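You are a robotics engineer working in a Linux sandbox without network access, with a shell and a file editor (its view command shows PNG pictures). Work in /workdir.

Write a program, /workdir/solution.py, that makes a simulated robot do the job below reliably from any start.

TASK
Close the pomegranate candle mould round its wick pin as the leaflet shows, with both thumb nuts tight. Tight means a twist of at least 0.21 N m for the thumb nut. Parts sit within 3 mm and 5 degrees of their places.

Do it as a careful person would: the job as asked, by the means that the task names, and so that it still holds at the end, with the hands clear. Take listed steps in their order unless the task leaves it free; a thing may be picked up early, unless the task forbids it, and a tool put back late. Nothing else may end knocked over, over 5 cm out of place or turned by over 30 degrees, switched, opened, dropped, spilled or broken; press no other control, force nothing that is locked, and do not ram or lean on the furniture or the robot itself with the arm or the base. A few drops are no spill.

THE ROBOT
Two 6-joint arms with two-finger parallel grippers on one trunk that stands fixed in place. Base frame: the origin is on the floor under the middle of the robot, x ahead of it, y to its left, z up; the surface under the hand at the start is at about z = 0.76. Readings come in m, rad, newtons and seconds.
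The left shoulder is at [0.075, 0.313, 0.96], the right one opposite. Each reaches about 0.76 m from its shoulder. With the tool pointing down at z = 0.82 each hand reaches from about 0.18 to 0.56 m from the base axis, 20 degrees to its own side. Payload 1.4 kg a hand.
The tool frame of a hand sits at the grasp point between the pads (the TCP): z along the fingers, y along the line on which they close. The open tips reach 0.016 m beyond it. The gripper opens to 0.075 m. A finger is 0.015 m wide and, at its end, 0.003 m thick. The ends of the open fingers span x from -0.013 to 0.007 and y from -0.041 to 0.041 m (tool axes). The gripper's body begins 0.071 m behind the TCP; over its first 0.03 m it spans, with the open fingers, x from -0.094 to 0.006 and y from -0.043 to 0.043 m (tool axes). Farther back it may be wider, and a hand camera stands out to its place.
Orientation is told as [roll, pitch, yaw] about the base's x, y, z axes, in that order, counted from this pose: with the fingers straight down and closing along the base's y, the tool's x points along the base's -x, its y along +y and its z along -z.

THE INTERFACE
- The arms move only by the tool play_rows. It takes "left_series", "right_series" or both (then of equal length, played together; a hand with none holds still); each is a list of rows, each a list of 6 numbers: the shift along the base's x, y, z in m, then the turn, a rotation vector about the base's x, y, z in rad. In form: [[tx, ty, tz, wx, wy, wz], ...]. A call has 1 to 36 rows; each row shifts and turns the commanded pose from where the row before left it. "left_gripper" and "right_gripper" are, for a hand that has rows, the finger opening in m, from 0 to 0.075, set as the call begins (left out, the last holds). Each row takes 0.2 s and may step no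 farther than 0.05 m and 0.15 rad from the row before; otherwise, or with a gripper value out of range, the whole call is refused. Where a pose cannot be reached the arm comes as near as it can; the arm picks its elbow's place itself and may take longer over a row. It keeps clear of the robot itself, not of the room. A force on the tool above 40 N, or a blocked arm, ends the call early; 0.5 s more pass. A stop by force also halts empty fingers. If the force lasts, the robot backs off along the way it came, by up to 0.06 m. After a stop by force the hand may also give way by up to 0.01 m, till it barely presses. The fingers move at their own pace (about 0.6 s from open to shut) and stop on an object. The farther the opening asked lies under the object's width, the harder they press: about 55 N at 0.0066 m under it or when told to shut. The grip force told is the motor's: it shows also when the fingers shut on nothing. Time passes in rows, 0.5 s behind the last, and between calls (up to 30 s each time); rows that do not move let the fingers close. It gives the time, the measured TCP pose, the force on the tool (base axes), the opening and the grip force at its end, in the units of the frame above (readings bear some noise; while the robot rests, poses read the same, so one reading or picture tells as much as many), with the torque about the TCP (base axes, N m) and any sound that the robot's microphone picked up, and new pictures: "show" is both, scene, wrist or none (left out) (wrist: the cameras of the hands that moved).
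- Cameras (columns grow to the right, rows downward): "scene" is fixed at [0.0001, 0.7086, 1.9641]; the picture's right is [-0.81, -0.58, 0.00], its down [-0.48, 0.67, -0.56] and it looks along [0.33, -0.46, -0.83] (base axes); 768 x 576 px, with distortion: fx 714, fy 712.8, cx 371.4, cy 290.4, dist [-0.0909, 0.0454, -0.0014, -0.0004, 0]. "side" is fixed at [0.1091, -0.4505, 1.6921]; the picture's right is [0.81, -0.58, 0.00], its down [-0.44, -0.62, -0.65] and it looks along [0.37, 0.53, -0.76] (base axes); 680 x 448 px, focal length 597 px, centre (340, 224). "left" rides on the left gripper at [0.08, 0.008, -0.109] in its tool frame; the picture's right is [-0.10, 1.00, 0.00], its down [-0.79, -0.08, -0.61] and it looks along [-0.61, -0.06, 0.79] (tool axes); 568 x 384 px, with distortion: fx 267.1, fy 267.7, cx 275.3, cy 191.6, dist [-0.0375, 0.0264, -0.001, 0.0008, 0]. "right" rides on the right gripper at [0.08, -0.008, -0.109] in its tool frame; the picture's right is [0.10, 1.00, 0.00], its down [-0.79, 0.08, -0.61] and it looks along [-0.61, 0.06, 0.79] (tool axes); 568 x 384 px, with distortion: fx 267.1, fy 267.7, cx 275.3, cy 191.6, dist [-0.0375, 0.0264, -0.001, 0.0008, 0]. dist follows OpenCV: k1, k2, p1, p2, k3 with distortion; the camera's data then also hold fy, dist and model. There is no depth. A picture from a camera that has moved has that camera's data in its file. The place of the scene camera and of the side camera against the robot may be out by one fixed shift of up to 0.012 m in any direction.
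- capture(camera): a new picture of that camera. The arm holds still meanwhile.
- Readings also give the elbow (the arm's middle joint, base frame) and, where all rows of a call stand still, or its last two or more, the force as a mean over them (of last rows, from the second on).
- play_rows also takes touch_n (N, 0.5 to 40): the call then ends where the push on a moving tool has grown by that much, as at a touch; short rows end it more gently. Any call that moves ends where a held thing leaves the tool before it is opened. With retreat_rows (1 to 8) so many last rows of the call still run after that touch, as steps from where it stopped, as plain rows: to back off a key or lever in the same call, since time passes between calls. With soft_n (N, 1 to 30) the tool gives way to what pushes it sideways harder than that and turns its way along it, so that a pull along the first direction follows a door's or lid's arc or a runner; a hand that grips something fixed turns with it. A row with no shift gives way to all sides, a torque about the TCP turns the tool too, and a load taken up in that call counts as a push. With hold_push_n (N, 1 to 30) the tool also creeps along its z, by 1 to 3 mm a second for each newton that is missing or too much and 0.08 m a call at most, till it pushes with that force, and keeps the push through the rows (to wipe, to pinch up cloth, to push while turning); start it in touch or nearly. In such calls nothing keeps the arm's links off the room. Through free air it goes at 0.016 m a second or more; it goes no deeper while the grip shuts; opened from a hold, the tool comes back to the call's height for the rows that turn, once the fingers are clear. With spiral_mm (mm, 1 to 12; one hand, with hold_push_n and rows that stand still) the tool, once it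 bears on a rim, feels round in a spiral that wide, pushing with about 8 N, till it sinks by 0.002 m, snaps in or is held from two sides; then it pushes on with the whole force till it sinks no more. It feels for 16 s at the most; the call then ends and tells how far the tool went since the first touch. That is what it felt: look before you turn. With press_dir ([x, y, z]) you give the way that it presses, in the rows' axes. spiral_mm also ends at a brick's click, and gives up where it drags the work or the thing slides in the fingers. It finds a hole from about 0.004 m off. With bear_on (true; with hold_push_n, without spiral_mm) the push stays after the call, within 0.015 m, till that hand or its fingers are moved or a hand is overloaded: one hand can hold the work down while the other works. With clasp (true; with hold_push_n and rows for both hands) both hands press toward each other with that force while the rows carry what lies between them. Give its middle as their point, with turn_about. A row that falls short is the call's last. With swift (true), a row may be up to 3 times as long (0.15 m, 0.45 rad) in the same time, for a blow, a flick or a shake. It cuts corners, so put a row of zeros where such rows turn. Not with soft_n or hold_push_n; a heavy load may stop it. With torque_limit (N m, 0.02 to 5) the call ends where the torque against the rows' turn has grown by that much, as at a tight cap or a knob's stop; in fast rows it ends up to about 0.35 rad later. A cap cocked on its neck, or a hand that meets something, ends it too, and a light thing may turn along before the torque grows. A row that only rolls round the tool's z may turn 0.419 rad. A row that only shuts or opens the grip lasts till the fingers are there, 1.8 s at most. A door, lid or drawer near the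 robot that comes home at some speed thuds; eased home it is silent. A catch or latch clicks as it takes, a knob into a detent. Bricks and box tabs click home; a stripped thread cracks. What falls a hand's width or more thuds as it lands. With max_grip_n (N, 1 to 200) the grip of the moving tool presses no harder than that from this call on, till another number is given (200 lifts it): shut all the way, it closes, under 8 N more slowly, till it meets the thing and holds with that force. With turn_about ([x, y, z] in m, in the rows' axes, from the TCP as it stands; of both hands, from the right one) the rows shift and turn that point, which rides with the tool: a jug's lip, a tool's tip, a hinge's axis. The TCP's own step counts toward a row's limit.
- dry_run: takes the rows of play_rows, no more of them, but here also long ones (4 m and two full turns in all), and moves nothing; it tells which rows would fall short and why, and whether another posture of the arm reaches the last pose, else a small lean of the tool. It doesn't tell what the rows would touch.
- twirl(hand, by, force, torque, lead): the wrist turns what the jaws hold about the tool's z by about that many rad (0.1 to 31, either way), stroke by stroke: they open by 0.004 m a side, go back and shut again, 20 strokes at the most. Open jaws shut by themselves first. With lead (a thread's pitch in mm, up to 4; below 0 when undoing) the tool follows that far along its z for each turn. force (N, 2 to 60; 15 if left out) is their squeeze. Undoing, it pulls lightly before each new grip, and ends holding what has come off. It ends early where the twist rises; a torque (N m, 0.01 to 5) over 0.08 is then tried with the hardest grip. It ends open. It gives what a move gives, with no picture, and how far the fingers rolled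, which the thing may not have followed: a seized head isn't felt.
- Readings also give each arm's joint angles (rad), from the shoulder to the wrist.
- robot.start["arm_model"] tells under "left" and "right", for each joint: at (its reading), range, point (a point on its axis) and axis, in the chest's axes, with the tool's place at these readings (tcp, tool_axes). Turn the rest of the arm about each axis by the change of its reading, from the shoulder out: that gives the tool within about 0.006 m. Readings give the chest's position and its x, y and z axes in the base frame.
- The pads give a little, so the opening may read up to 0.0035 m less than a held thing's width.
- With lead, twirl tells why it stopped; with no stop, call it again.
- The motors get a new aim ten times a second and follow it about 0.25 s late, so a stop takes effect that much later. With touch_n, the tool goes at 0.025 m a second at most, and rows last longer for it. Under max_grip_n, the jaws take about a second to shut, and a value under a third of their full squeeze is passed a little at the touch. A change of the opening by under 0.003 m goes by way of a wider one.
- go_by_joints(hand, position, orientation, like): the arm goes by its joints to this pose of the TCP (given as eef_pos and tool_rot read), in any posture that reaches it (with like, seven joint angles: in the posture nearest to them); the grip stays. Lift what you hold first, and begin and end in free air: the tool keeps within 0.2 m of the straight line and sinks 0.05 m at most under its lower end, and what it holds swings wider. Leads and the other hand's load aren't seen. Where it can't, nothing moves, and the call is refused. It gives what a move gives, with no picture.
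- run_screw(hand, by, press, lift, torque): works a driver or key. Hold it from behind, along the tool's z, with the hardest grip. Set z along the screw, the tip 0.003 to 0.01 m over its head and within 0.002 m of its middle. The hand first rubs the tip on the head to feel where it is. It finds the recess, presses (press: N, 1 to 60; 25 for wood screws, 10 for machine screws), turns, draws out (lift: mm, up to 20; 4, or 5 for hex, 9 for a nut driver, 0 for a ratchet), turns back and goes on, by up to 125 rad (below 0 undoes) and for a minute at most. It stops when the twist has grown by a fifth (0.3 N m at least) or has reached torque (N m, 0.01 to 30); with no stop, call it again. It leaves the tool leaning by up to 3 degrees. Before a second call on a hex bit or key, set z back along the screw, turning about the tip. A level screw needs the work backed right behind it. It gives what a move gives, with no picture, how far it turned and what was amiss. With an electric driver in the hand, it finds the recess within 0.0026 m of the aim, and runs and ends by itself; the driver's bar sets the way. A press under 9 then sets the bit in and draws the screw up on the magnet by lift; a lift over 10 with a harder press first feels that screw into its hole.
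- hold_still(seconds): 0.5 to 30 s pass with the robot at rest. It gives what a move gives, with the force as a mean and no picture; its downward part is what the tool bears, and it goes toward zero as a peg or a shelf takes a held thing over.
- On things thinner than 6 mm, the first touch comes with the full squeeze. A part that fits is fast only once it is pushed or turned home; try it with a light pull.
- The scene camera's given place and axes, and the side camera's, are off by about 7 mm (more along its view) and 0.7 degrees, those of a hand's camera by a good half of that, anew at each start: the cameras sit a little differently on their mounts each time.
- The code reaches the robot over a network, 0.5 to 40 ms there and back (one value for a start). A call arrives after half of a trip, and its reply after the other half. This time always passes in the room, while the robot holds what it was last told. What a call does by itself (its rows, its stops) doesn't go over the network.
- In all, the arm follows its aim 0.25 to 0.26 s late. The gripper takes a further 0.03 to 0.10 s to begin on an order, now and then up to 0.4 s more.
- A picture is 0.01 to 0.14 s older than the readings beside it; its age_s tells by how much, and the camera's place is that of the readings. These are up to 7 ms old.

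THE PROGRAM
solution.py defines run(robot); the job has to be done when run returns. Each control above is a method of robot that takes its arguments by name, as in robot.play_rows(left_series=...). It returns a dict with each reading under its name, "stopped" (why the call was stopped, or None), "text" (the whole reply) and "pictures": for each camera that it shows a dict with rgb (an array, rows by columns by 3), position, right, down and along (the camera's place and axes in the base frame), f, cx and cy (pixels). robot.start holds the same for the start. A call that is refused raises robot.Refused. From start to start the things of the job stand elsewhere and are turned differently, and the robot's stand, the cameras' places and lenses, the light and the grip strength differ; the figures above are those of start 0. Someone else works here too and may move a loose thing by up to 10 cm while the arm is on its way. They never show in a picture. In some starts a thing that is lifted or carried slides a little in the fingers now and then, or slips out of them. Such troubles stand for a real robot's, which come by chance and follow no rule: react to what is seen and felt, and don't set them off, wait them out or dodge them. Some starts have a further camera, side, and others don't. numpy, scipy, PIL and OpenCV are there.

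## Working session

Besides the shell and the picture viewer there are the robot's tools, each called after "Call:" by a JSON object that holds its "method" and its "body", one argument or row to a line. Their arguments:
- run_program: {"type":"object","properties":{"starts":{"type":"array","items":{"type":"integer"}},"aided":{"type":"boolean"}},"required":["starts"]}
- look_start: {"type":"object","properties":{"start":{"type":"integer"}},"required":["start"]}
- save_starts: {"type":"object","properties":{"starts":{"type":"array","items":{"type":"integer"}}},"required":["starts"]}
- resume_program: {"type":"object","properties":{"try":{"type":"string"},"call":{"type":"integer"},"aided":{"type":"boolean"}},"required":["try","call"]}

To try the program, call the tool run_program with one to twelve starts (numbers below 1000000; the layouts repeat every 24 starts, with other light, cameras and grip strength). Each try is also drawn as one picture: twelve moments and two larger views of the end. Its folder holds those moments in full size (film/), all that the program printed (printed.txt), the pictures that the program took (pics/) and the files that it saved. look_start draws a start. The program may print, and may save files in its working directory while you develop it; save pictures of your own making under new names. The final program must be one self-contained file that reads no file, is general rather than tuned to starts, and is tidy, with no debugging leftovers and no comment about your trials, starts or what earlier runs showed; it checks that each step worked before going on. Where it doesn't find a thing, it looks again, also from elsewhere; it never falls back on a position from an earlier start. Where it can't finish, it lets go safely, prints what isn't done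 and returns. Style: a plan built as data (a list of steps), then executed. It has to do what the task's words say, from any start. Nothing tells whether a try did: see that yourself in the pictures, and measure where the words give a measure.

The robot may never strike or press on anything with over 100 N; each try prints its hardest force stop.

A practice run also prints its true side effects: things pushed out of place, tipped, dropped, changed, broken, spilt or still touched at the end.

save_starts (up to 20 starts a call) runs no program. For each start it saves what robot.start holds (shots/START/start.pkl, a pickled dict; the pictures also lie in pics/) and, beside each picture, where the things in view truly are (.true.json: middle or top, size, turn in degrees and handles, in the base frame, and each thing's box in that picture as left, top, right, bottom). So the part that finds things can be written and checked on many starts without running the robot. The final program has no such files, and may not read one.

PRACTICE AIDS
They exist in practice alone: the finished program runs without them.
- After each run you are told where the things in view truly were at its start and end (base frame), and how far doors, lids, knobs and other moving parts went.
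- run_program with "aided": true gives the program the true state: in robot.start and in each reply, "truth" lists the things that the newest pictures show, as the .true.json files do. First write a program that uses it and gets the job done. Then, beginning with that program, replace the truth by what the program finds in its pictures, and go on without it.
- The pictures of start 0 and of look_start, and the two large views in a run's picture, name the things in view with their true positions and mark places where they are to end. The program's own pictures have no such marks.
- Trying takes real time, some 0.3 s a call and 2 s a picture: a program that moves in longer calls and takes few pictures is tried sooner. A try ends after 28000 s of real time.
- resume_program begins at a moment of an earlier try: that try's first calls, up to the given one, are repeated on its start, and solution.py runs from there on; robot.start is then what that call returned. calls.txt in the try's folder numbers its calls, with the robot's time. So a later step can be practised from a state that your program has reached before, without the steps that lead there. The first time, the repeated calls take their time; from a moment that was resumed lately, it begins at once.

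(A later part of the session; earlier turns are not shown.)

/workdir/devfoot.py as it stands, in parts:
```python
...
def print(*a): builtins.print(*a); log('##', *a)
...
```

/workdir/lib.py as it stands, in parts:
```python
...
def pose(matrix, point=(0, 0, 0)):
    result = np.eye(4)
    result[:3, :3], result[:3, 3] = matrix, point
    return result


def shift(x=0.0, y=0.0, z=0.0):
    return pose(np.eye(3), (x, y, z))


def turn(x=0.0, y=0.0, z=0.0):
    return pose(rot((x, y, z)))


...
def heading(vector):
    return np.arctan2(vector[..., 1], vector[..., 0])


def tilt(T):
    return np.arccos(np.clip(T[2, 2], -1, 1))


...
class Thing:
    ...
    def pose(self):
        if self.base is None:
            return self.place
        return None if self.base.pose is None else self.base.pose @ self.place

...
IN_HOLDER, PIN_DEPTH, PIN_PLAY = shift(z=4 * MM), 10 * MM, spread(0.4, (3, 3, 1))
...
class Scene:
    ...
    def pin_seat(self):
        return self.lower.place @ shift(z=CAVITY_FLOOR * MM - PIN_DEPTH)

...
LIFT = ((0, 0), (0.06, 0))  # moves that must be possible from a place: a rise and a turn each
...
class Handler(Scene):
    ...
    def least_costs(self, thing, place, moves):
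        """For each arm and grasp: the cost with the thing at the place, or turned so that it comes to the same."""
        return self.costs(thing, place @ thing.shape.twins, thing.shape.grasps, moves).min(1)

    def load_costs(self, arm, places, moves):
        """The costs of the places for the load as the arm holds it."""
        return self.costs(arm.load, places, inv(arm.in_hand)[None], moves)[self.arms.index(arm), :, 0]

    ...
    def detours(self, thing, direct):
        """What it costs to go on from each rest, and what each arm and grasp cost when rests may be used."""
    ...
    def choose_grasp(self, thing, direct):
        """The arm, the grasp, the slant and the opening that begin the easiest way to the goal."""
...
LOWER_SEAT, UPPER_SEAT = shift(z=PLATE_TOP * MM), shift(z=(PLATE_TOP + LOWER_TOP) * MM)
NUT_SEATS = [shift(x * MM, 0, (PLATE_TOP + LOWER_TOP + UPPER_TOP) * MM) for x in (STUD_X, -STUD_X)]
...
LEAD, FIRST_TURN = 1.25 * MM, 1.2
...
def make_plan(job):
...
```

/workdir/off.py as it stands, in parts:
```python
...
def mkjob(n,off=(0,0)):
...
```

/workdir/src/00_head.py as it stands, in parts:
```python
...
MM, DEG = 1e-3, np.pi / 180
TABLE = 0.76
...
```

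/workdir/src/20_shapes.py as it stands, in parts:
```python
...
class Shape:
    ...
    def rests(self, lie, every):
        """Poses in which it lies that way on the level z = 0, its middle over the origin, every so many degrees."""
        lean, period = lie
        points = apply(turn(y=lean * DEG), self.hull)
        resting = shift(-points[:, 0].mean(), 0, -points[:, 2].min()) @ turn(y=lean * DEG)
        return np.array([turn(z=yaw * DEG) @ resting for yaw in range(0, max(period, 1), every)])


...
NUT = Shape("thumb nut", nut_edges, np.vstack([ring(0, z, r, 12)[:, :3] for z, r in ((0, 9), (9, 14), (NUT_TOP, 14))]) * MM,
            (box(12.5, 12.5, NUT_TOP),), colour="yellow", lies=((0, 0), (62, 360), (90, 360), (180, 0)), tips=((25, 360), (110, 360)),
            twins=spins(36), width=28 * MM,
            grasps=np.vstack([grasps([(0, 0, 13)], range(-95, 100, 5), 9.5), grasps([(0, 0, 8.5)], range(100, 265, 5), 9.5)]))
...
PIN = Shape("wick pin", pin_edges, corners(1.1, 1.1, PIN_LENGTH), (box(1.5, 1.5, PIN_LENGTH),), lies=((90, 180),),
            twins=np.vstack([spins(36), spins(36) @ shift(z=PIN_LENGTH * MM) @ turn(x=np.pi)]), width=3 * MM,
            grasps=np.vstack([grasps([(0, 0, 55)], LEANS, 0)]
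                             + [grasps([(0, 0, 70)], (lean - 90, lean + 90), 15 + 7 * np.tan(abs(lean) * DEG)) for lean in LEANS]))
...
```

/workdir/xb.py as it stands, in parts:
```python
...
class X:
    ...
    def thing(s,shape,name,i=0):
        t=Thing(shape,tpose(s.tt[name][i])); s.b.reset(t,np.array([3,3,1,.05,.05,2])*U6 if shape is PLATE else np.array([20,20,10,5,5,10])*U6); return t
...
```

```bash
            raise Setback("the thumb nut doesn't get tight")

    @staticmethod
    def grip_nut(arm, nut):
        arm.grip(0)
        if not arm.holds(NUT):
            nut.lose(arm.fingers()[:3, 3])
            raise Setback("the fingers missed the thumb nut")

    def twist(self, arm, nut, hands):
        """Turns in short steps, and tells whether the torque, beyond what the empty hand shows, became enough."""
        arm.line(hands[1])
        free, most = arm.felt("torque"), 0.0
        self.grip_nut(arm, nut)
        for step in [nudged(a, share * step_between(a, b)) for a, b in zip(hands[1:5], hands[2:]) for share in (1 / 3, 2 / 3, 1)]:
            arm.line(step)
            most = max(most, arm.felt("torque") - free)
            if most > TIGHT:
                break
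        return most > ENOUGH


def make_plan(job):
    first, second = zip(job.nuts, NUT_SEATS)
    return [
        Step("get the left arm's bearings", job.calibrate, (job.left,)),
        Step("get the right arm's bearings", job.calibrate, (job.right,)),
        Step("find the parts", job.find, (job.lower, job.pin, job.upper, *job.nuts)),
        Step("put the lower half over the studs", job.seat_half, (job.lower, LOWER_SEAT)),
        Step("stand the wick pin in the lower half", job.set_pin),
        Step("close the mould with the upper half", job.seat_half, (job.upper, UPPER_SEAT)),
        Step("start the first thumb nut", job.start_nut, first),
        Step("start the second thumb nut", job.start_nut, second),
        Step("tighten the first thumb nut", job.tighten, first),
        Step("tighten the second thumb nut", job.tighten, second),
        Step("make sure that the first thumb nut is still tight", job.tighten, first),
        Step("leave the wick pin upright", job.right_pin),
    ]


def carry_out(job, step):
    for _ in range(TRIES):
        try:
            job.get_clear()
            step.action(*step.details)
            return True
        except Setback as why:
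            print(f"To {step.what}: {why}.")
    return False


def run(robot):
    job = Job(robot)
    plan = make_plan(job)
    while plan and carry_out(job, plan[0]):
        plan.pop(0)
    carry_out(job, Step("take the hands away", job.withdraw))
    print("Not done: " + "; ".join(step.what for step in plan) + "." if plan else "The mould is closed and both thumb nuts are tight.")
EOF
sh build.sh; python3 - <<'EOF'
from ed import *
sub('off.py',"c=job.costs(arm,thing,goal@thing.shape.twins,g[None],moves).min()","c=job.costs(thing,goal@thing.shape.twins,g[None],moves)[job.arms.index(arm)].min()",
"""s{sl/DEG:.0f} c{c:.1f}")""","""s{sl/DEG:.0f} c{c:.1f} t{time.time()-t:.0f}")""",
"    print(n,' | '.join(out),flush=True)","""    cs=[job.costs(job.pin,(job.plate.pose@job.pin_seat()@turn(z=a))[None],PIN_TOP_GRASPS,LIFT,25*MM).min() for a in np.arange(0,3.1,.3)]
    print(n,' | '.join(out),'pin%.1f'%max(cs),flush=True)""")
EOF
time (python3 off.py 0 1 2 3 4 5 6 7 8 9 10 11 > v/a.txt & python3 off.py 12 13 14 15 16 17 18 19 20 21 22 23 > v/b.txt; wait); cat v/a.txt v/b.txt
```

```text
0 low l15 s0 c0.1 t1 | wic l15 s0 c0.5 t2 | upp r40 s0 c0.6 t1 | thu r20 s0 c0.8 t2 | thu r30 s0 c1.1 t2 | l15/15 | l15/0 pin0.4
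1 low l10 s0 c0.1 t1 | wic l10 s0 c0.5 t3 | upp l30 s-11 c0.3 t1 | thu r30 s0 c1.1 t2 | thu r30 s0 c1.1 t2 | l15/0 | l15/15 pin0.4
2 low l15 s0 c0.2 t1 | wic l10 s0 c0.5 t3 | upp r30 s0 c0.4 t1 | thu r30 s0 c1.1 t2 | thu r30 s0 c1.1 t2 | r15/25 | l15/10 pin0.6
3 low l10 s0 c0.1 t1 | wic l15 s0 c0.5 t3 | upp r25 s0 c0.3 t1 | thu r15 s0 c0.7 t2 | thu r30 s0 c1.1 t2 | l15/10 | l15/5 pin0.5
4 low l10 s-16 c0.2 t1 | wic l15 s0 c0.5 t3 | upp r30 s0 cinf t1 | thu r10 s0 c0.6 t2 | thu r30 s0 c1.1 t2 | l15/10 | l15/5 pin0.5
5 low l10 s0 c0.1 t1 | wic l15 s0 c0.5 t3 | upp r35 s0 c0.4 t1 | thu r10 s0 c0.6 t2 | thu r30 s0 c1.1 t2 | l15/0 | l15/10 pin0.4
6 low l10 s0 c0.2 t1 | wic l10 s0 c0.5 t3 | upp r5 s0 cinf t1 | thu r30 s0 c1.1 t2 | thu r40 s0 c1.4 t2 | r15/10 | l15/5 pin0.5
7 low l25 s0 c0.3 t1 | wic l15 s0 c0.5 t2 | upp r10 s0 c0.2 t0 | thu r0 s0 c0.5 t2 | thu r25 s0 c0.9 t2 | r15/5 | l15/10 pin0.5
8 low l25 s0 c0.3 t1 | wic l20 s0 c0.6 t3 | upp r5 s0 c0.2 t1 | thu r15 s0 c0.7 t2 | thu r10 s0 c0.6 t2 | r15/10 | r15/10 pin0.5
9 low l10 s0 c0.2 t1 | wic l10 s0 c0.5 t3 | upp l30 s0 c0.3 t1 | thu r15 s0 c0.7 t2 | thu r25 s0 c1.0 t2 | r15/15 | l15/5 pin0.5
10 low l20 s0 c0.2 t1 | wic l15 s0 c0.5 t3 | upp r15 s0 c0.2 t1 | thu r10 s0 c0.6 t2 | thu r20 s0 c0.8 t2 | r15/5 | l15/10 pin0.5
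11 low l25 s0 c0.3 t1 | wic l25 s0 c0.7 t2 | upp r0 s0 c0.1 t1 | thu r0 s0 c0.4 t2 | thu r0 s0 c0.5 t2 | r15/5 | r15/5 pin0.4
12 low l20 s0 c0.2 t1 | wic l15 s0 c0.5 t3 | upp r15 s0 cinf t1 | thu r0 s0 c0.4 t2 | thu r15 s0 c0.7 t2 | r15/5 | l15/10 pin0.5
13 low l5 s0 c0.1 t1 | wic l15 s0 c0.5 t2 | upp r0 s0 cinf t1 | thu r20 s0 c0.8 t2 | thu r35 s0 c1.3 t2 | l15/5 | l15/0 pin0.4
14 low r15 s0 c0.2 t1 | wic l25 s0 c0.7 t3 | upp r5 s0 c0.2 t0 | thu r15 s0 c0.7 t2 | thu r30 s0 c1.1 t2 | r15/5 | r15/10 pin0.4
15 low l15 s0 c0.2 t1 | wic l20 s0 c0.6 t3 | upp r10 s0 c0.2 t1 | thu r0 s0 c0.5 t2 | thu r40 s0 c1.4 t2 | r15/5 | l15/10 pin0.5
16 low l10 s0 c0.2 t1 | wic l15 s0 c0.5 t3 | upp r15 s0 c0.2 t1 | thu r30 s0 c1.1 t2 | thu r25 s0 c1.0 t2 | r15/10 | l15/10 pin0.5
17 low l15 s0 c0.3 t1 | wic l10 s0 c0.5 t2 | upp r20 s0 c0.2 t1 | thu r15 s0 c0.7 t2 | thu r30 s0 c1.1 t2 | r15/10 | l15/10 pin0.5
18 low l5 s0 c0.1 t1 | wic l0 s0 c0.3 t2 | upp l15 s0 c0.1 t1 | thu r25 s0 c1.0 t2 | thu r35 s0 c1.3 t2 | l15/10 | l15/0 pin0.4
19 low l15 s0 c0.2 t1 | wic l20 s0 c0.6 t2 | upp r20 s0 c0.3 t1 | thu r10 s0 c0.6 t2 | thu r20 s0 c0.9 t2 | r15/10 | l15/5 pin0.5
20 low l25 s0 c0.4 t1 | wic l20 s0 c0.6 t2 | upp r5 s0 c0.1 t1 | thu r25 s0 c0.9 t2 | thu r20 s0 c0.8 t2 | r15/0 | r15/10 pin0.4
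21 low l5 s0 c0.1 t1 | wic l20 s0 c0.6 t2 | upp r35 s0 c0.4 t1 | thu r20 s0 c0.8 t2 | thu l40 s0 c1.4 t2 | l15/10 | l15/0 pin0.4
22 low l30 s0 c0.6 t1 | wic l30 s0 c0.7 t3 | upp r0 s0 c0.1 t0 | thu r35 s0 c1.2 t2 | thu r20 s0 c0.8 t2 | r15/5 | r15/5 pin0.4
23 low l0 s0 c0.1 t1 | wic l15 s0 c0.5 t2 | upp r5 s0 cinf t1 | thu l30 s0 c1.1 t2 | thu r40 s0 c1.4 t2 | l15/0 | l15/0 pin0.3
real	1m55.065s
user	3m43.819s
sys	0m2.948s
```

```bash
cd /workdir
cat > t4.py <<'EOF'
from off import *
def sim(job,thing,seat,moves):
    out=[]
    for i in range(6):
        t=time.time(); goal=job.plate.pose@seat; direct=job.least_costs(thing,goal,moves)
        try: arm,g,sl,op=job.choose_grasp(thing,direct)
        except Setback: return out+['NONE']
        H=thing.pose@g@turn(x=sl); out.append(f'{arm.side[0]} tilt{tilt(thing.pose)/DEG:.0f} pitch{180-tilt(H)/DEG:.0f} s{sl:.1f}')
        arm.load=thing; arm.in_hand=inv(g)
        c=job.load_costs(arm,goal@thing.shape.twins,moves)
        if np.isfinite(c.min()): arm.load=None; return out+[f'GOAL pitch{180-tilt(goal@thing.shape.twins[c.argmin()]@g)/DEG:.0f} c{c.min():.1f} t{time.time()-t:.0f}']
        onward=job.detours(thing,direct)[0]; R=job.rests(thing); places=R[:,None]@thing.shape.twins
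        cs=job.load_costs(arm,places.reshape(-1,4,4),LIFT).reshape(places.shape[:2])+np.minimum(onward,100).reshape(-1,1)
        i,j=np.unravel_index(cs.argmin(),cs.shape); P=R[i]; arm.load=None
        out.append(f'put{tilt(P)/DEG:.0f} pitch{180-tilt(places[i,j]@g)/DEG:.0f} c{cs.min():.1f} t{time.time()-t:.0f}')
        if thing.shape is NUT:
            ti=round(tilt(P)/DEG); new={25:0,110:int(np.random.choice([62,90]))}.get(ti,ti)
            P=shift(*P[:2,3],TABLE)@turn(z=heading(P[:3,1])-np.pi/2)@NUT.rests((new,0),30)[0]
        thing.place=P
    return out
for n,spot in ((3,(.52,-.096)),(0,(.62,-.25))):
  job=mkjob(n); job.lower.base,job.lower.place=job.plate,LOWER_SEAT
  if sys.argv[1]=='pin':
    for yaw in (0,60,120):
        job.pin.base=None; job.pin.place=shift(spot[0],-spot[1]+.1,TABLE)@turn(z=yaw*DEG)@PIN.rests(PIN.lies[0],180)[0]
        print(n,yaw,sim(job,job.pin,job.pin_seat(),((0,0),(PIN_DEPTH+.04,0))),flush=True)
  else:
    job.upper.base,job.upper.place=job.plate,UPPER_SEAT; job.pin.base,job.pin.place=job.plate,job.pin_seat(); e=.007
    job.nuts[1].place=None
    for ti,yaw in ((180,0),(62,0),(62,100),(90,200)):
        nut=job.nuts[0]; nut.place=shift(*spot,TABLE)@turn(z=yaw*DEG)@NUT.rests((ti,0),30)[0]
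        print(n,ti,yaw,sim(job,nut,NUT_SEATS[0],((e,0),(e+.03,0),(e,-FIRST_TURN/2),(e,-FIRST_TURN))),flush=True)
EOF
time (timeout 550 python3 t4.py pin > v/a.txt 2>&1 & timeout 550 python3 t4.py nut > v/b.txt 2>&1; wait); cat v/a.txt v/b.txt
```

```text
3 0 ['l tilt90 pitch40 s0.0', 'GOAL pitch50 c0.8 t1']
3 60 ['l tilt90 pitch15 s0.0', 'put90 pitch15 c5.3 t2', 'l tilt90 pitch30 s0.0', 'GOAL pitch60 c1.0 t1']
3 120 ['l tilt90 pitch40 s0.0', 'GOAL pitch50 c0.8 t1']
0 0 ['l tilt90 pitch25 s0.0', 'GOAL pitch65 c1.2 t1']
0 60 ['l tilt90 pitch40 s0.0', 'GOAL pitch50 c0.7 t1']
0 120 ['l tilt90 pitch30 s0.0', 'GOAL pitch60 c1.0 t1']
3 180 0 ['r tilt180 pitch30 s0.0', 'put110 pitch40 c8.2 t12', 'l tilt90 pitch35 s0.0', 'GOAL pitch55 c1.8 t1']
3 62 0 ['r tilt62 pitch18 s0.0', 'GOAL pitch65 c2.0 t1']
3 62 100 ['r tilt62 pitch9 s0.0', 'GOAL pitch65 c2.0 t1']
3 90 200 ['l tilt90 pitch31 s0.0', 'GOAL pitch60 c1.9 t1']
0 180 0 ['r tilt180 pitch30 s0.0', 'put110 pitch40 c8.2 t8', 'l tilt90 pitch35 s0.0', 'GOAL pitch55 c1.8 t1']
0 62 0 ['r tilt62 pitch23 s0.0', 'put62 pitch23 c4.5 t8', 'l tilt62 pitch37 s0.0', 'GOAL pitch25 c0.9 t1']
0 62 100 ['r tilt62 pitch18 s0.0', 'GOAL pitch60 c1.9 t1']
0 90 200 ['r tilt90 pitch40 s0.0', 'put25 pitch26 c4.0 t8', 'l tilt0 pitch10 s0.0', 'GOAL pitch10 c0.7 t1']
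real	0m44.482s
user	1m4.505s
sys	0m1.020s
```

```bash
cd /workdir; ls; wc -l src/*
```

```text
build.sh
cal.py
cal2.py
cal3.py
cal4.py
cal5.py
col.py
data.py
dev.py
devfoot.py
ed.py
ex1.py
ex_base.py
fing.py
fing2.py
fits.pkl
g1.py
g2.py
geo.py
kin.py
lib.py
mk.sh
mo.py
mont.py
off.py
pics
runs
shots
solution.py
src
src_old
src_v1
start0
t1.py
t2.py
t3.py
t4.py
tab.py
v
x1.py
x2.py
x3.py
x4.py
x5.py
x6.py
xb.py
   20 src/00_head.py
   89 src/10_geometry.py
  172 src/20_shapes.py
  204 src/30_vision.py
  210 src/40_arm.py
   88 src/50_belief.py
  264 src/60_scene.py
  235 src/70_handling.py
  192 src/80_job.py
 1474 total
```

```bash
cd /workdir; cat src/00_head* src/10_geometry* src/20_shapes*
```

```text
"""Close the pomegranate candle mould round its wick pin and tighten both thumb nuts.

The hands' cameras find each part by laying a model of its edges on their pictures. The same
pictures correct what the soft joints report. Every grasp is chosen so that the part can be set
down as it has to be, if need be by way of a rest on the table.
"""
from collections import Counter, namedtuple
from dataclasses import dataclass, replace

import cv2
import numpy as np
from numpy.linalg import inv, norm
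from scipy.spatial.transform import Rotation

MM, DEG = 1e-3, np.pi / 180
TABLE = 0.76


class Setback(Exception):
    """A step did not work out."""


# ---------------------------------------------------------------- geometry
# A pose is a 4 x 4 matrix; a step is a shift and a rotation vector.

def rot(vector):
    return cv2.Rodrigues(np.asarray(vector, float))[0]


def rotvec(matrix):
    return Rotation.from_matrix(matrix.reshape(-1, 3, 3)).as_rotvec().reshape(matrix.shape[:-1])


def pose(matrix, point=(0, 0, 0)):
    result = np.eye(4)
    result[:3, :3], result[:3, 3] = matrix, point
    return result


def shift(x=0.0, y=0.0, z=0.0):
    return pose(np.eye(3), (x, y, z))


def turn(x=0.0, y=0.0, z=0.0):
    return pose(rot((x, y, z)))


def spins(count):
    return np.array([turn(z=2 * np.pi * i / count) for i in range(count)])


def apply(T, points):
    return np.asarray(points, float) @ T[:3, :3].T + T[:3, 3]


def nudged(T, step):
    """T after a step in its own axes."""
    return T @ pose(rot(step[3:]), step[:3])


def step_between(A, B):
    """The step from A to B in the axes of A."""
    D = inv(A) @ B
    return np.r_[D[:3, 3], rotvec(D[:3, :3])]


def gap_between(A, B):
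    """The step from A to B in the base's axes, as a row takes it."""
    return np.concatenate([B[..., :3, 3] - A[..., :3, 3], rotvec(B[..., :3, :3] @ A[..., :3, :3].swapaxes(-1, -2))], -1)


def cross_matrix(vector):
    return np.cross(np.eye(3), vector)


def adjoint(T):
    """Turns a step of the pose T into the step of the frame that T is given in."""
    R = T[:3, :3]
    return np.block([[R, cross_matrix(T[:3, 3]) @ R], [0 * R, R]])


def unit(vector):
    return np.asarray(vector, float) / (norm(vector, axis=-1, keepdims=True) + 1e-12)


def heading(vector):
    return np.arctan2(vector[..., 1], vector[..., 0])


def tilt(T):
    return np.arccos(np.clip(T[2, 2], -1, 1))


def upright(T):
    return shift(*T[:3, 3]) @ turn(z=heading(T[:3, 0]))


def hand_pose(point, yaw, pitch):
    """Fingers down at the point and leaning ahead by the pitch; the camera is behind them, seen along the yaw."""
    return shift(*point) @ turn(z=yaw) @ turn(y=np.pi - pitch)


def spread(millimetres, degrees):
    """How well a pose is known along and about its three axes."""
    return np.r_[np.ones(3) * millimetres * MM, np.ones(3) * degrees * DEG]


def stiffness(millimetres, degrees):
    return np.diag(spread(millimetres, degrees) ** -2.0)


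# ---------------------------------------------------------------- the parts' shapes
# A part's frame has its origin in the middle of its underside and z upward. Its sizes are in mm.
# An edge is a row of points with their directions; which edges show depends on where the eye is.

PLATE_TOP, STUD_TOP, STUD_X = 14.0, 85.0, 46.2
LOWER_TOP, UPPER_TOP, CAVITY_FLOOR = 34.0, 30.0, 12.0
NUT_TOP, HOLDER_TOP, PIN_LENGTH = 18.0, 22.0, 85.0


def line(a, b, count):
    a, b = np.array(a, float), np.array(b, float)
    return np.c_[a + np.linspace(0, 1, count)[:, None] * (b - a), np.tile(unit(b - a), (count, 1))]


def ring(x, z, radius, count, facing=None, least=0.0):
    """A level circle, or only the part of it whose outside faces the given way."""
    angle = np.arange(count) * 2 * np.pi / count
    out = np.c_[np.cos(angle), np.sin(angle), 0 * angle]
    edge = np.c_[(x, 0, z) + radius * out, -out[:, 1], out[:, 0], out[:, 2]]
    return edge if facing is None else edge[out[:, :2] @ unit(facing[:2]) > least]


def rim(length, width, z, corner, count, eye=None):
    """A level rectangle without its corners, or only the sides that the eye looks at."""
    edges = [np.zeros((0, 6))]
    for sx, sy in ((1, 0), (-1, 0), (0, 1), (0, -1)):
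        middle = np.array([sx * length, sy * width, z])
        half = np.array([sy * (length - corner), sx * (width - corner), 0])
        if eye is None or (eye - middle) @ (sx, sy, 0) > 0.2 * abs(eye[2] - z):
            edges.append(line(middle - half, middle + half, int(count * norm(half) / length) + 2))
    return np.vstack(edges)


def flanks(x, radius, low, high, eye, count):
    """The two outlines of an upright rod."""
    side = radius * unit([-eye[1], eye[0] - x])
    return np.vstack([line((x + s[0], s[1], low), (x + s[0], s[1], high), count) for s in (side, -side)])


def drum(radius, low, high, eye, count):
    """The whole outline of an upright cylinder."""
    top, bottom = ring(0, high, radius, count), ring(0, low, radius, count)
    facing = top[:, :2] @ eye[:2] > radius ** 2
    sides = flanks(0, radius, low + 2, high - 2, eye, int(4.5 * norm(unit(eye)[:2])))
    return np.vstack([top[facing != (eye[2] > high)], bottom[facing != (eye[2] < low)], sides])


def plate_edges(eye):
    edges = [rim(80, 49.8, PLATE_TOP, 4, 26)]
    for x in (STUD_X, -STUD_X):
        to_eye = eye - (x, 0, 0)
        edges += [flanks(x, 3.9, PLATE_TOP + 2, STUD_TOP - 3, eye, 19), ring(x, STUD_TOP - 1, 3.4, 12, -to_eye, 0.3),
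                  ring(x, PLATE_TOP, 3.9, 12, to_eye, 0.3)]
    return edges


def half_edges(eye, top, middle):
    return [rim(61.1, 29, top, 6, 26), rim(61.1, 29, 0.8, 6, 14, eye), ring(STUD_X, top, 4.65, 20),
            ring(-STUD_X, top, 4.65, 20), ring(0, top, middle, int(middle + 24))]


def in_sight(edge, radius, low, high, eye):
    """The points of the edge that an upright cylinder doesn't hide."""
    probes = edge[:, :3] + np.arange(2, 30, 2)[:, None, None] * unit(eye - edge[:, :3])
    return edge[~((norm(probes[..., :2], axis=2) < radius) & (probes[..., 2] > low) & (probes[..., 2] < high)).any(0)]


def nut_edges(eye):
    head, boss = [drum(14, 8.9, NUT_TOP - 1, eye, 40)], [drum(9, 0, 8.9, eye, 24)]
    if unit(eye - (0, 0, NUT_TOP))[2] > 0.15:
        head.append(ring(0, NUT_TOP, 4.25, 16))
    if unit(eye)[2] < -0.15:
        head.append(ring(0, 8.9, 13.3, 40, eye, 0.2))
        boss += [ring(0, 0, 8.7, 24, eye, 0.2), ring(0, 0, 4.25, 16)]
    return [in_sight(np.vstack(head), 9.5, 0, 8.9, eye), in_sight(np.vstack(boss), 15, 8.9, NUT_TOP, eye)]


def holder_edges(eye):
    return [rim(16, 16, HOLDER_TOP, 2, 10), rim(16, 16, 0, 2, 8, eye), ring(0, HOLDER_TOP, 2.8, 12, eye, -0.6)]


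def pin_edges(eye):
    return [flanks(0, 1.45, 2, PIN_LENGTH - 2, eye, 28), ring(0, 0.3, 1.2, 24, eye, 0.8), ring(0, PIN_LENGTH - 0.3, 1.2, 24, -eye, 0.8)]


def box(length, width, top, x=0.0):
    return np.array([(x - length, -width, 0), (x + length, width, top)]) * MM


def corners(length, width, top):
    return np.array([(x, y, z) for x in (length, -length) for y in (width, -width) for z in (0, top)]) * MM


def grasps(places, leans, reach, yaws=(0,)):
    """The hand's poses in a part's frame: the point so far beyond the TCP lies at one of the places."""
    return np.array([hand_pose(np.array(place) * MM, yaw, lean * DEG) @ shift(z=-reach * MM)
                     for place in places for yaw in yaws for lean in leans])


@dataclass(eq=False)
class Shape:
    name: str
    edges: object
    hull: object = None  # corners of a convex body round it
    boxes: tuple = ()  # the room that it takes up
    drops: object = ()  # wax drops on it
    colour: str = ""
    lies: tuple = ((0, 360),)  # ways to lie on a table: its tilt, and after what turn it looks the same again
    tips: tuple = ()  # likewise, ways to be let go so that it tips over into one of those
    twins: object = None  # turns that map it on itself
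    grasps: object = None
    width: float = 0.0
    screens: tuple = ()  # what stands round it: poses in its frame, each with a box

    def rests(self, lie, every):
        """Poses in which it lies that way on the level z = 0, its middle over the origin, every so many degrees."""
        lean, period = lie
        points = apply(turn(y=lean * DEG), self.hull)
        resting = shift(-points[:, 0].mean(), 0, -points[:, 2].min()) @ turn(y=lean * DEG)
        return np.array([turn(z=yaw * DEG) @ resting for yaw in range(0, max(period, 1), every)])


def half_grasps(top):
    return grasps([(x, 0, top - depth) for x, depth in ((0, 11), (-14, 11), (14, 11), (0, 4), (-20, 4), (20, 4))], LEANS, 0, (0, np.pi))


LEANS = range(-30, 50, 5)
PLATE = Shape("clamp plate", plate_edges, corners(80, 50, PLATE_TOP),
              (box(80, 50, PLATE_TOP), box(4, 4, STUD_TOP, STUD_X), box(4, 4, STUD_TOP, -STUD_X)),
              np.array([(-20.3, -38.9, PLATE_TOP), (-11.3, -41.8, PLATE_TOP), (68.4, 20.5, PLATE_TOP)]) * MM)
LOWER = Shape("lower mould half", lambda eye: half_edges(eye, LOWER_TOP, 23), corners(61, 29, LOWER_TOP), (box(61, 29, LOWER_TOP),),
              colour="pink", lies=((0, 180),), twins=spins(2), width=58 * MM, grasps=half_grasps(LOWER_TOP))
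UPPER = Shape("upper mould half", lambda eye: half_edges(eye, UPPER_TOP, 12.2), corners(61, 29, UPPER_TOP), (box(61, 29, UPPER_TOP),),
              np.array([(18.2, -11.8, UPPER_TOP), (22.1, -18.9, UPPER_TOP), (-17.1, 14.3, UPPER_TOP)]) * MM,
              colour="pink", twins=spins(1), width=58 * MM, grasps=half_grasps(UPPER_TOP + 1))
NUT = Shape("thumb nut", nut_edges, np.vstack([ring(0, z, r, 12)[:, :3] for z, r in ((0, 9), (9, 14), (NUT_TOP, 14))]) * MM,
            (box(12.5, 12.5, NUT_TOP),), colour="yellow", lies=((0, 0), (62, 360), (90, 360), (180, 0)), tips=((25, 360), (110, 360)),
            twins=spins(36), width=28 * MM,
            grasps=np.vstack([grasps([(0, 0, 13)], range(-95, 100, 5), 9.5), grasps([(0, 0, 8.5)], range(100, 265, 5), 9.5)]))
HOLDER = Shape("pin holder", holder_edges, corners(16, 16, HOLDER_TOP), (box(16, 16, HOLDER_TOP),), colour="yellow", lies=((0, 90),))
PIN = Shape("wick pin", pin_edges, corners(1.1, 1.1, PIN_LENGTH), (box(1.5, 1.5, PIN_LENGTH),), lies=((90, 180),),
            twins=np.vstack([spins(36), spins(36) @ shift(z=PIN_LENGTH * MM) @ turn(x=np.pi)]), width=3 * MM,
            grasps=np.vstack([grasps([(0, 0, 55)], LEANS, 0)]
                             + [grasps([(0, 0, 70)], (lean - 90, lean + 90), 15 + 7 * np.tan(abs(lean) * DEG)) for lean in LEANS]))

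# The hand, in the tool's frame. A finger's y counts from its pad.
FINGER = np.array([(7, 2, 16), (7, 25, -54), (7, 0, 16), (7, 0, -75), (-6, 2, 16), (-60, 20, -46), (-6, 0, 16), (-60, 0, -46),
                   (7, 25, -75), (-80, 0, -75), (-80, 22, -75)]) * MM
FINGER_EDGES = (((7, 24.6, -55.6), (6, 7.7, -12), 0.3, 12), ((6, 7.7, -12), (7.8, 1.1, 16), 0.1, 10),
                ((-56.2, 2.3, -42.8), (-5.4, -0.4, 15.6), 0.3, 14), ((-5.4, -0.4, 15.6), (7.8, 1.1, 16), 0.2, 5))
PALM = np.array([(x, y, z) for x in (9, -94) for y in (46, -46) for z in (-66, -100)]) * MM
CAMERA_AT, CAMERA_SIZE = np.array([80, 0, -109]) * MM, 40 * MM


def both_fingers(points, opening):
    return [(np.asarray(points) + (0, opening / 2, 0)) * (1, side, 1) for side in (1, -1)]


def finger_shape(opening):
    edges = [line(a + first * (b - a), a + 0.9 * (b - a), count)
             for *ends, first, count in FINGER_EDGES for a, b in both_fingers(ends, opening / MM)]
    return Shape("fingers", lambda eye: edges)


def hand_body(opening):
    """Points all over the underside of the hand, and how far each should keep from things."""
    fingers = [np.linspace(finger[i], finger[i + 1], 14) for finger in both_fingers(FINGER, opening) for i in (0, 2, 4, 6)]
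    palm = np.linspace(np.linspace(PALM[0], PALM[2], 9), np.linspace(PALM[4], PALM[6], 9), 9)
    fingers, palm = np.vstack(fingers), np.vstack(palm)
    return np.vstack([fingers, palm, CAMERA_AT]), np.r_[np.zeros(len(fingers)), np.full(len(palm), 5 * MM), CAMERA_SIZE]
```

```bash
cd /workdir; cat src/30_vision*
```

```text
# ---------------------------------------------------------------- seeing

Fit = namedtuple("Fit", "pose info match seen")  # pose in the camera, its information, share of edges found, share in view
NO_FIT = Fit(np.eye(4), np.zeros((6, 6)), 0.0, 0.0)
GOOD_MATCH, SURE_MATCH = 0.42, 0.6


def unscreened(shape, points, eye):
    """Which of the shape's points the things round it leave in sight of the eye."""
    clear = np.ones(len(points), bool)
    for T, ends in shape.screens:
        start = apply(inv(T), eye)
        near, far = np.sort((ends[:, None] - start) / (apply(inv(T), points) - start + 1e-9), 0)
        clear &= near.max(1) > np.minimum(far.min(1), 0.98)
    return clear


class View:
    """One picture, with what is needed to lay shapes on it."""

    def __init__(self, picture):
        self.rgb = picture["rgb"]
        self.size = np.array(self.rgb.shape[1::-1])
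        self.focal = np.array([picture["f"], picture.get("fy", picture["f"])])
        self.centre = np.array([picture["cx"], picture["cy"]])
        self.dist = np.array(picture.get("dist", np.zeros(5)), float)
        axes = np.array([picture[name] for name in ("right", "down", "along")]).T
        self.camera = pose(Rotation.from_matrix(axes).as_matrix(), picture["position"])
        self.hidden, self.known = np.zeros((2, *self.rgb.shape[:2]), bool)
        smooth = cv2.GaussianBlur(self.rgb.astype(np.float32), (0, 0), 0.7)
        self.smooth = smooth = smooth * 130 / max(np.median(smooth[self.size[1] // 2:]), 30)
        gx, gy = self.slopes = [cv2.Scharr(smooth, -1, dx, 1 - dx) / 32 for dx in (1, 0)]
        grain = np.dstack([(gx * gx - gy * gy).sum(2), 2 * (gx * gy).sum(2)]) / ((gx * gx + gy * gy).sum(2, keepdims=True) + 50)
        self.grains = {0: grain}
        red, green, blue = np.log(smooth + 12).transpose(2, 0, 1)
        pink, yellow = (tint - np.median(tint) for tint in (red + blue - 2 * green, (red + green) / 2 - blue))
        self.colours = {"pink": pink > 0.16, "yellow": (yellow - pink > 0.25) & (yellow > 0.12)}
        self.drops = self.find_drops(red - green, pink)

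    @staticmethod
    def find_drops(redness, pink):
        """Middles of the small spots that are redder than all round them."""
        lift = cv2.morphologyEx(redness, cv2.MORPH_TOPHAT, cv2.getStructuringElement(cv2.MORPH_ELLIPSE, (21, 21)))
        peak = cv2.dilate(lift, np.ones((7, 7), np.uint8))
        count, labels, stats, _ = cv2.connectedComponentsWithStats(np.uint8((lift > 0.6 * peak) & (lift > 0.16) & (pink > 0.12)))
        rows, columns = np.nonzero(labels)
        label, weight = labels[rows, columns], (lift - 0.55 * peak)[rows, columns]
        sums = [np.bincount(label, weight * value, count) for value in (columns, rows, 1)]
        small = (stats[:, 2:4].max(1) < 20) & (sums[2] > 0)
        return np.c_[sums[0], sums[1]][small] / sums[2][small, None]

    def project(self, points):
        x, y = np.clip(points[..., :2] / np.maximum(points[..., 2:], 0.01), -3, 3).T
        k1, k2, p1, p2, k3 = self.dist
        r = np.minimum(x * x + y * y, 2)
        gain = 1 + r * (k1 + r * (k2 + r * k3))
        bent = np.stack([x * gain + 2 * p1 * x * y + p2 * (r + 2 * x * x), y * gain + p1 * (r + 2 * y * y) + 2 * p2 * x * y], -1)
        return bent * self.focal + self.centre

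    def ray(self, pixel):
        point = np.r_[(pixel - self.centre) / self.focal, 1]
        for _ in range(4):
            point[:2] += (pixel - self.project(point)) / self.focal
        return unit(point)

    def on_level(self, pixel, height):
        """The place in the room at this height that the pixel shows."""
        way = self.camera[:3, :3] @ self.ray(pixel)
        return self.camera[:3, 3] + way * (height - self.camera[2, 3]) / min(way[2], -0.05)

    def outline(self, hulls, margin):
        """A mask of convex bodies that are given in the camera's frame."""
        mask = np.zeros(self.hidden.shape, np.uint8)
        for hull in hulls:
            cv2.fillConvexPoly(mask, cv2.convexHull(np.round(self.project(hull)).astype(np.int32)), 1)
        return cv2.dilate(mask, np.ones((2 * margin + 1,) * 2, np.uint8)) > 0

    def at(self, image, pixels):
        columns, rows = np.moveaxis(np.clip(np.round(pixels).astype(int), 0, self.size - 1), -1, 0)
        return image[rows, columns]

    def free(self, pixels):
        return ((pixels > 2) & (pixels < self.size - 3)).all(-1) & ~self.at(self.hidden, pixels)

    def shown(self, shape, T, points):
        seen = apply(T, points)
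        return self.free(self.project(seen)) & (seen[:, 2] > 0.03) & unscreened(shape, points, inv(T)[:3, 3])

    def motion(self, T, points):
        """How the points' pixels move with a small step of the pose T."""
        x, y, z = apply(T, points).T
        lens = np.zeros((len(points), 2, 3))
        lens[:, 0, 0], lens[:, 1, 1], lens[:, 0, 2], lens[:, 1, 2] = 1 / z, 1 / z, -x / z ** 2, -y / z ** 2
        lens = lens * self.focal[:, None] @ T[:3, :3]
        return np.concatenate([lens, np.cross(points[:, None], lens)], 2)

    def lay(self, shape, T):
        """The shape's edge points at the pose T, their pixels and the edges' normals in the picture."""
        edges = np.vstack(shape.edges(inv(T)[:3, 3] / MM))
        points = edges[:, :3] * MM
        pixels = self.project(apply(T, points))
        along = unit(self.project(apply(T, points + edges[:, 3:] * 1e-4)) - pixels)
        return points, pixels, np.c_[-along[:, 1], along[:, 0]]

    def edges_near(self, pixels, normals, reach):
        """Along each normal: where the picture has edges that run the right way, and how clear they are."""
        steps = np.arange(-reach - 0.5, reach + 0.6, 0.5)
        probes = np.float32(pixels[:, None] + steps[:, None] * normals[:, None])
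        gx, gy = (cv2.remap(slope, probes, None, cv2.INTER_CUBIC, borderMode=cv2.BORDER_REPLICATE) for slope in self.slopes)
        nx, ny = normals.T[:, :, None, None]
        across, along = norm(gx * nx + gy * ny, axis=2), norm(gy * nx - gx * ny, axis=2)
        before, here, after = across[:, :-2], across[:, 1:-1], across[:, 2:]
        fine = np.clip(0.5 * (before - after) / (before - 2 * here + after - 1e-6), -0.5, 0.5)
        clear = np.maximum(here ** 2 - 2 * along[:, 1:-1] ** 2, 0) / (here ** 2 + 25) * ((here > before) & (here >= after))
        return steps[1:-1] + 0.5 * fine, clear * (1 + np.minimum(here, 40) / 40) / 2

    def fit(self, shape, guess, prior, reach):
        """The pose near the guess at which the shape's edges and wax drops lie best on the picture."""
        T, drops = guess, np.reshape(shape.drops, (-1, 3))
        for width in (reach, max(reach / 2, 2), 2):
            points, pixels, normals = self.lay(shape, T)
            shown, spots = self.shown(shape, T, points), drops[self.shown(shape, T, drops)]
            if shown.sum() < 10:
                return NO_FIT
            places, clear = self.edges_near(pixels[shown], normals[shown], width)
            slope = np.einsum("ni,nij->nj", normals[shown], self.motion(T, points[shown]))
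            gaps, spot_slope = self.drops - self.project(apply(T, spots))[:, None], self.motion(T, spots)
            step, drift = np.zeros(6), step_between(guess, T)
            for blur in np.geomspace(width / 2, max(width / 6, 0.5), 6):
                like = clear * np.exp(-0.5 * ((places - (slope @ step)[:, None]) / blur) ** 2)
                share = like / (like.sum(1, keepdims=True) + 0.15)
                spot_like = np.exp(-0.25 * ((gaps - (spot_slope @ step)[:, None]) ** 2).sum(2) / blur ** 2)
                spot_share = 10 * spot_like / (spot_like.sum(1, keepdims=True) + 0.1)
                info = slope.T * share.sum(1) @ slope + np.einsum("n,nij,nik->jk", spot_share.sum(1), spot_slope, spot_slope)
                pull = slope.T @ (share * places).sum(1) + np.einsum("nm,nmi,nij->j", spot_share, gaps, spot_slope)
                noise = (2 * blur) ** 2
                step = np.linalg.solve(info / noise + prior, pull / noise - prior @ drift)
            T = nudged(T, step)
        match = (share.sum() + spot_share.sum()) / (shown.sum() + 10 * len(spots))
        return Fit(T, info, match, shown.sum() / max(unscreened(shape, points, inv(T)[:3, 3]).sum(), 10))

    def patches(self, colour, size):
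        """Places on the table where there is a patch of this colour and about this area."""
        mask = cv2.morphologyEx(np.uint8(self.colours[colour] & ~self.hidden & ~self.known), cv2.MORPH_OPEN, np.ones((3, 3), np.uint8))
        _, _, stats, middles = cv2.connectedComponentsWithStats(mask)
        places = [self.on_level(pixel, TABLE + 18 * MM) for pixel in middles[1:]]
        return [place for place, area in zip(places, stats[1:, 4])
                if 0.15 < area * (self.distance(place) / self.focal[0]) ** 2 / size < 5]

    def rods(self, length):
        """Where thin rods of this length (mm) seem to lie on the table: a score and a pose each, its x along the rod."""
        middle = shift(*self.on_level(self.size * (0.5, 0.72), TABLE + 5 * MM))
        grid = np.c_[np.mgrid[-170:171, -170:171].reshape(2, -1).T * MM, np.zeros(341 ** 2)]
        pixels = np.float32(self.project(apply(inv(self.camera) @ middle, grid))).reshape(341, 341, 2)
        from_above = np.dstack([cv2.remap(self.smooth, pixels, None, cv2.INTER_CUBIC), np.float32(self.free(pixels))])
        found = []
        for angle in range(0, 180, 2):
            image = cv2.blur(cv2.warpAffine(from_above, cv2.getRotationMatrix2D((170, 170), -angle, 1), (341, 341)), (1, 5))
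            edge = norm(cv2.Sobel(image[..., :3], -1, 1, 0, ksize=1), axis=2)
            def beside(steps):
                return np.roll(edge, steps, 1), np.roll(edge, -steps, 1)
            flanked = np.minimum(*np.maximum(beside(1), beside(2))) - np.maximum(*beside(5))
            ridge = np.maximum(flanked, 0) / (abs(flanked) + 10) * (cv2.erode(image[..., 3], np.ones((1, 11))) > 0.9)
            piece = cv2.blur(cv2.dilate(ridge, np.ones((1, 2))), (1, length // 4))
            pieces = np.array([np.roll(piece, round(length * part / 8), 0) for part in (-5.4, -3, -1, 1, 3, 5.4)])
            score = (pieces[1:5].mean(0) + pieces[1:5].min(0)) / 2 - pieces[[0, 5]].max(0)
            x, y = np.subtract(np.unravel_index(score.argmax(), score.shape), 170) * MM
            found.append((score.max(), middle @ turn(z=angle * DEG) @ shift(x, y)))
        return found

    def distance(self, place):
        return norm(place - self.camera[:3, 3])

    def slide(self, shape, T):
        """The pose T, slid over the picture to where the grain suits its edges best, and a score for that."""
        points, pixels, normals = (values[::2] for values in self.lay(shape, T))
        stride = int(np.clip(np.ptp(pixels, axis=0).max() / 60, 0, 3)) + 1
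        if stride not in self.grains:
            self.grains[stride] = cv2.GaussianBlur(self.grains[0], (0, 0), 0.5 + 0.6 * stride)
        slides = np.mgrid[-12:13, -12:13].reshape(2, -1).T * stride
        probes, (nx, ny) = pixels + slides[:, None], normals.T
        suits = (self.at(self.grains[stride], probes) * np.c_[nx * nx - ny * ny, 2 * nx * ny]).sum(2)
        scores = (suits * self.free(probes) * unscreened(shape, points, inv(T)[:3, 3])).mean(1) * stride ** 0.5
        middle = apply(T, shape.hull.mean(0))
        way = self.ray(self.project(middle) + slides[scores.argmax()])
        return scores.max(), shift(*way * middle[2] / way[2] - middle) @ T

    def search(self, shape, guesses, tries=8):
        """The best fit that the most promising of many rough poses in the room lead to."""
        ranked = sorted((self.slide(shape, inv(self.camera) @ T) for T in guesses), key=lambda item: -item[0])
        fits = [self.fit(shape, T, stiffness(10, 5), 7) for _, T in ranked[:tries]]
        ways = spins(2 if len(shape.drops) else 1)
        fits = [self.fit(shape, fit.pose @ way, stiffness(10, 5), 2) for fit in fits if fit.match for way in ways]
        return max([fit for fit in fits if fit.seen > 0.4 and self.coloured(shape, fit.pose) > 0.55] + [NO_FIT], key=lambda fit: fit.match)

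    def coloured(self, shape, T):
        """How much more of the shape's picture has its colour than of the band round it."""
        if not shape.colour:
            return 1.0
        inside, near, far = (self.outline([apply(T, shape.hull)], margin) & ~self.hidden for margin in (0, 2, 7))
        band, colour = far & ~near & ~self.known, self.colours[shape.colour]
        return (colour & inside).sum() / (inside.sum() + 1) - (colour & band).sum() / (band.sum() + 1)
```

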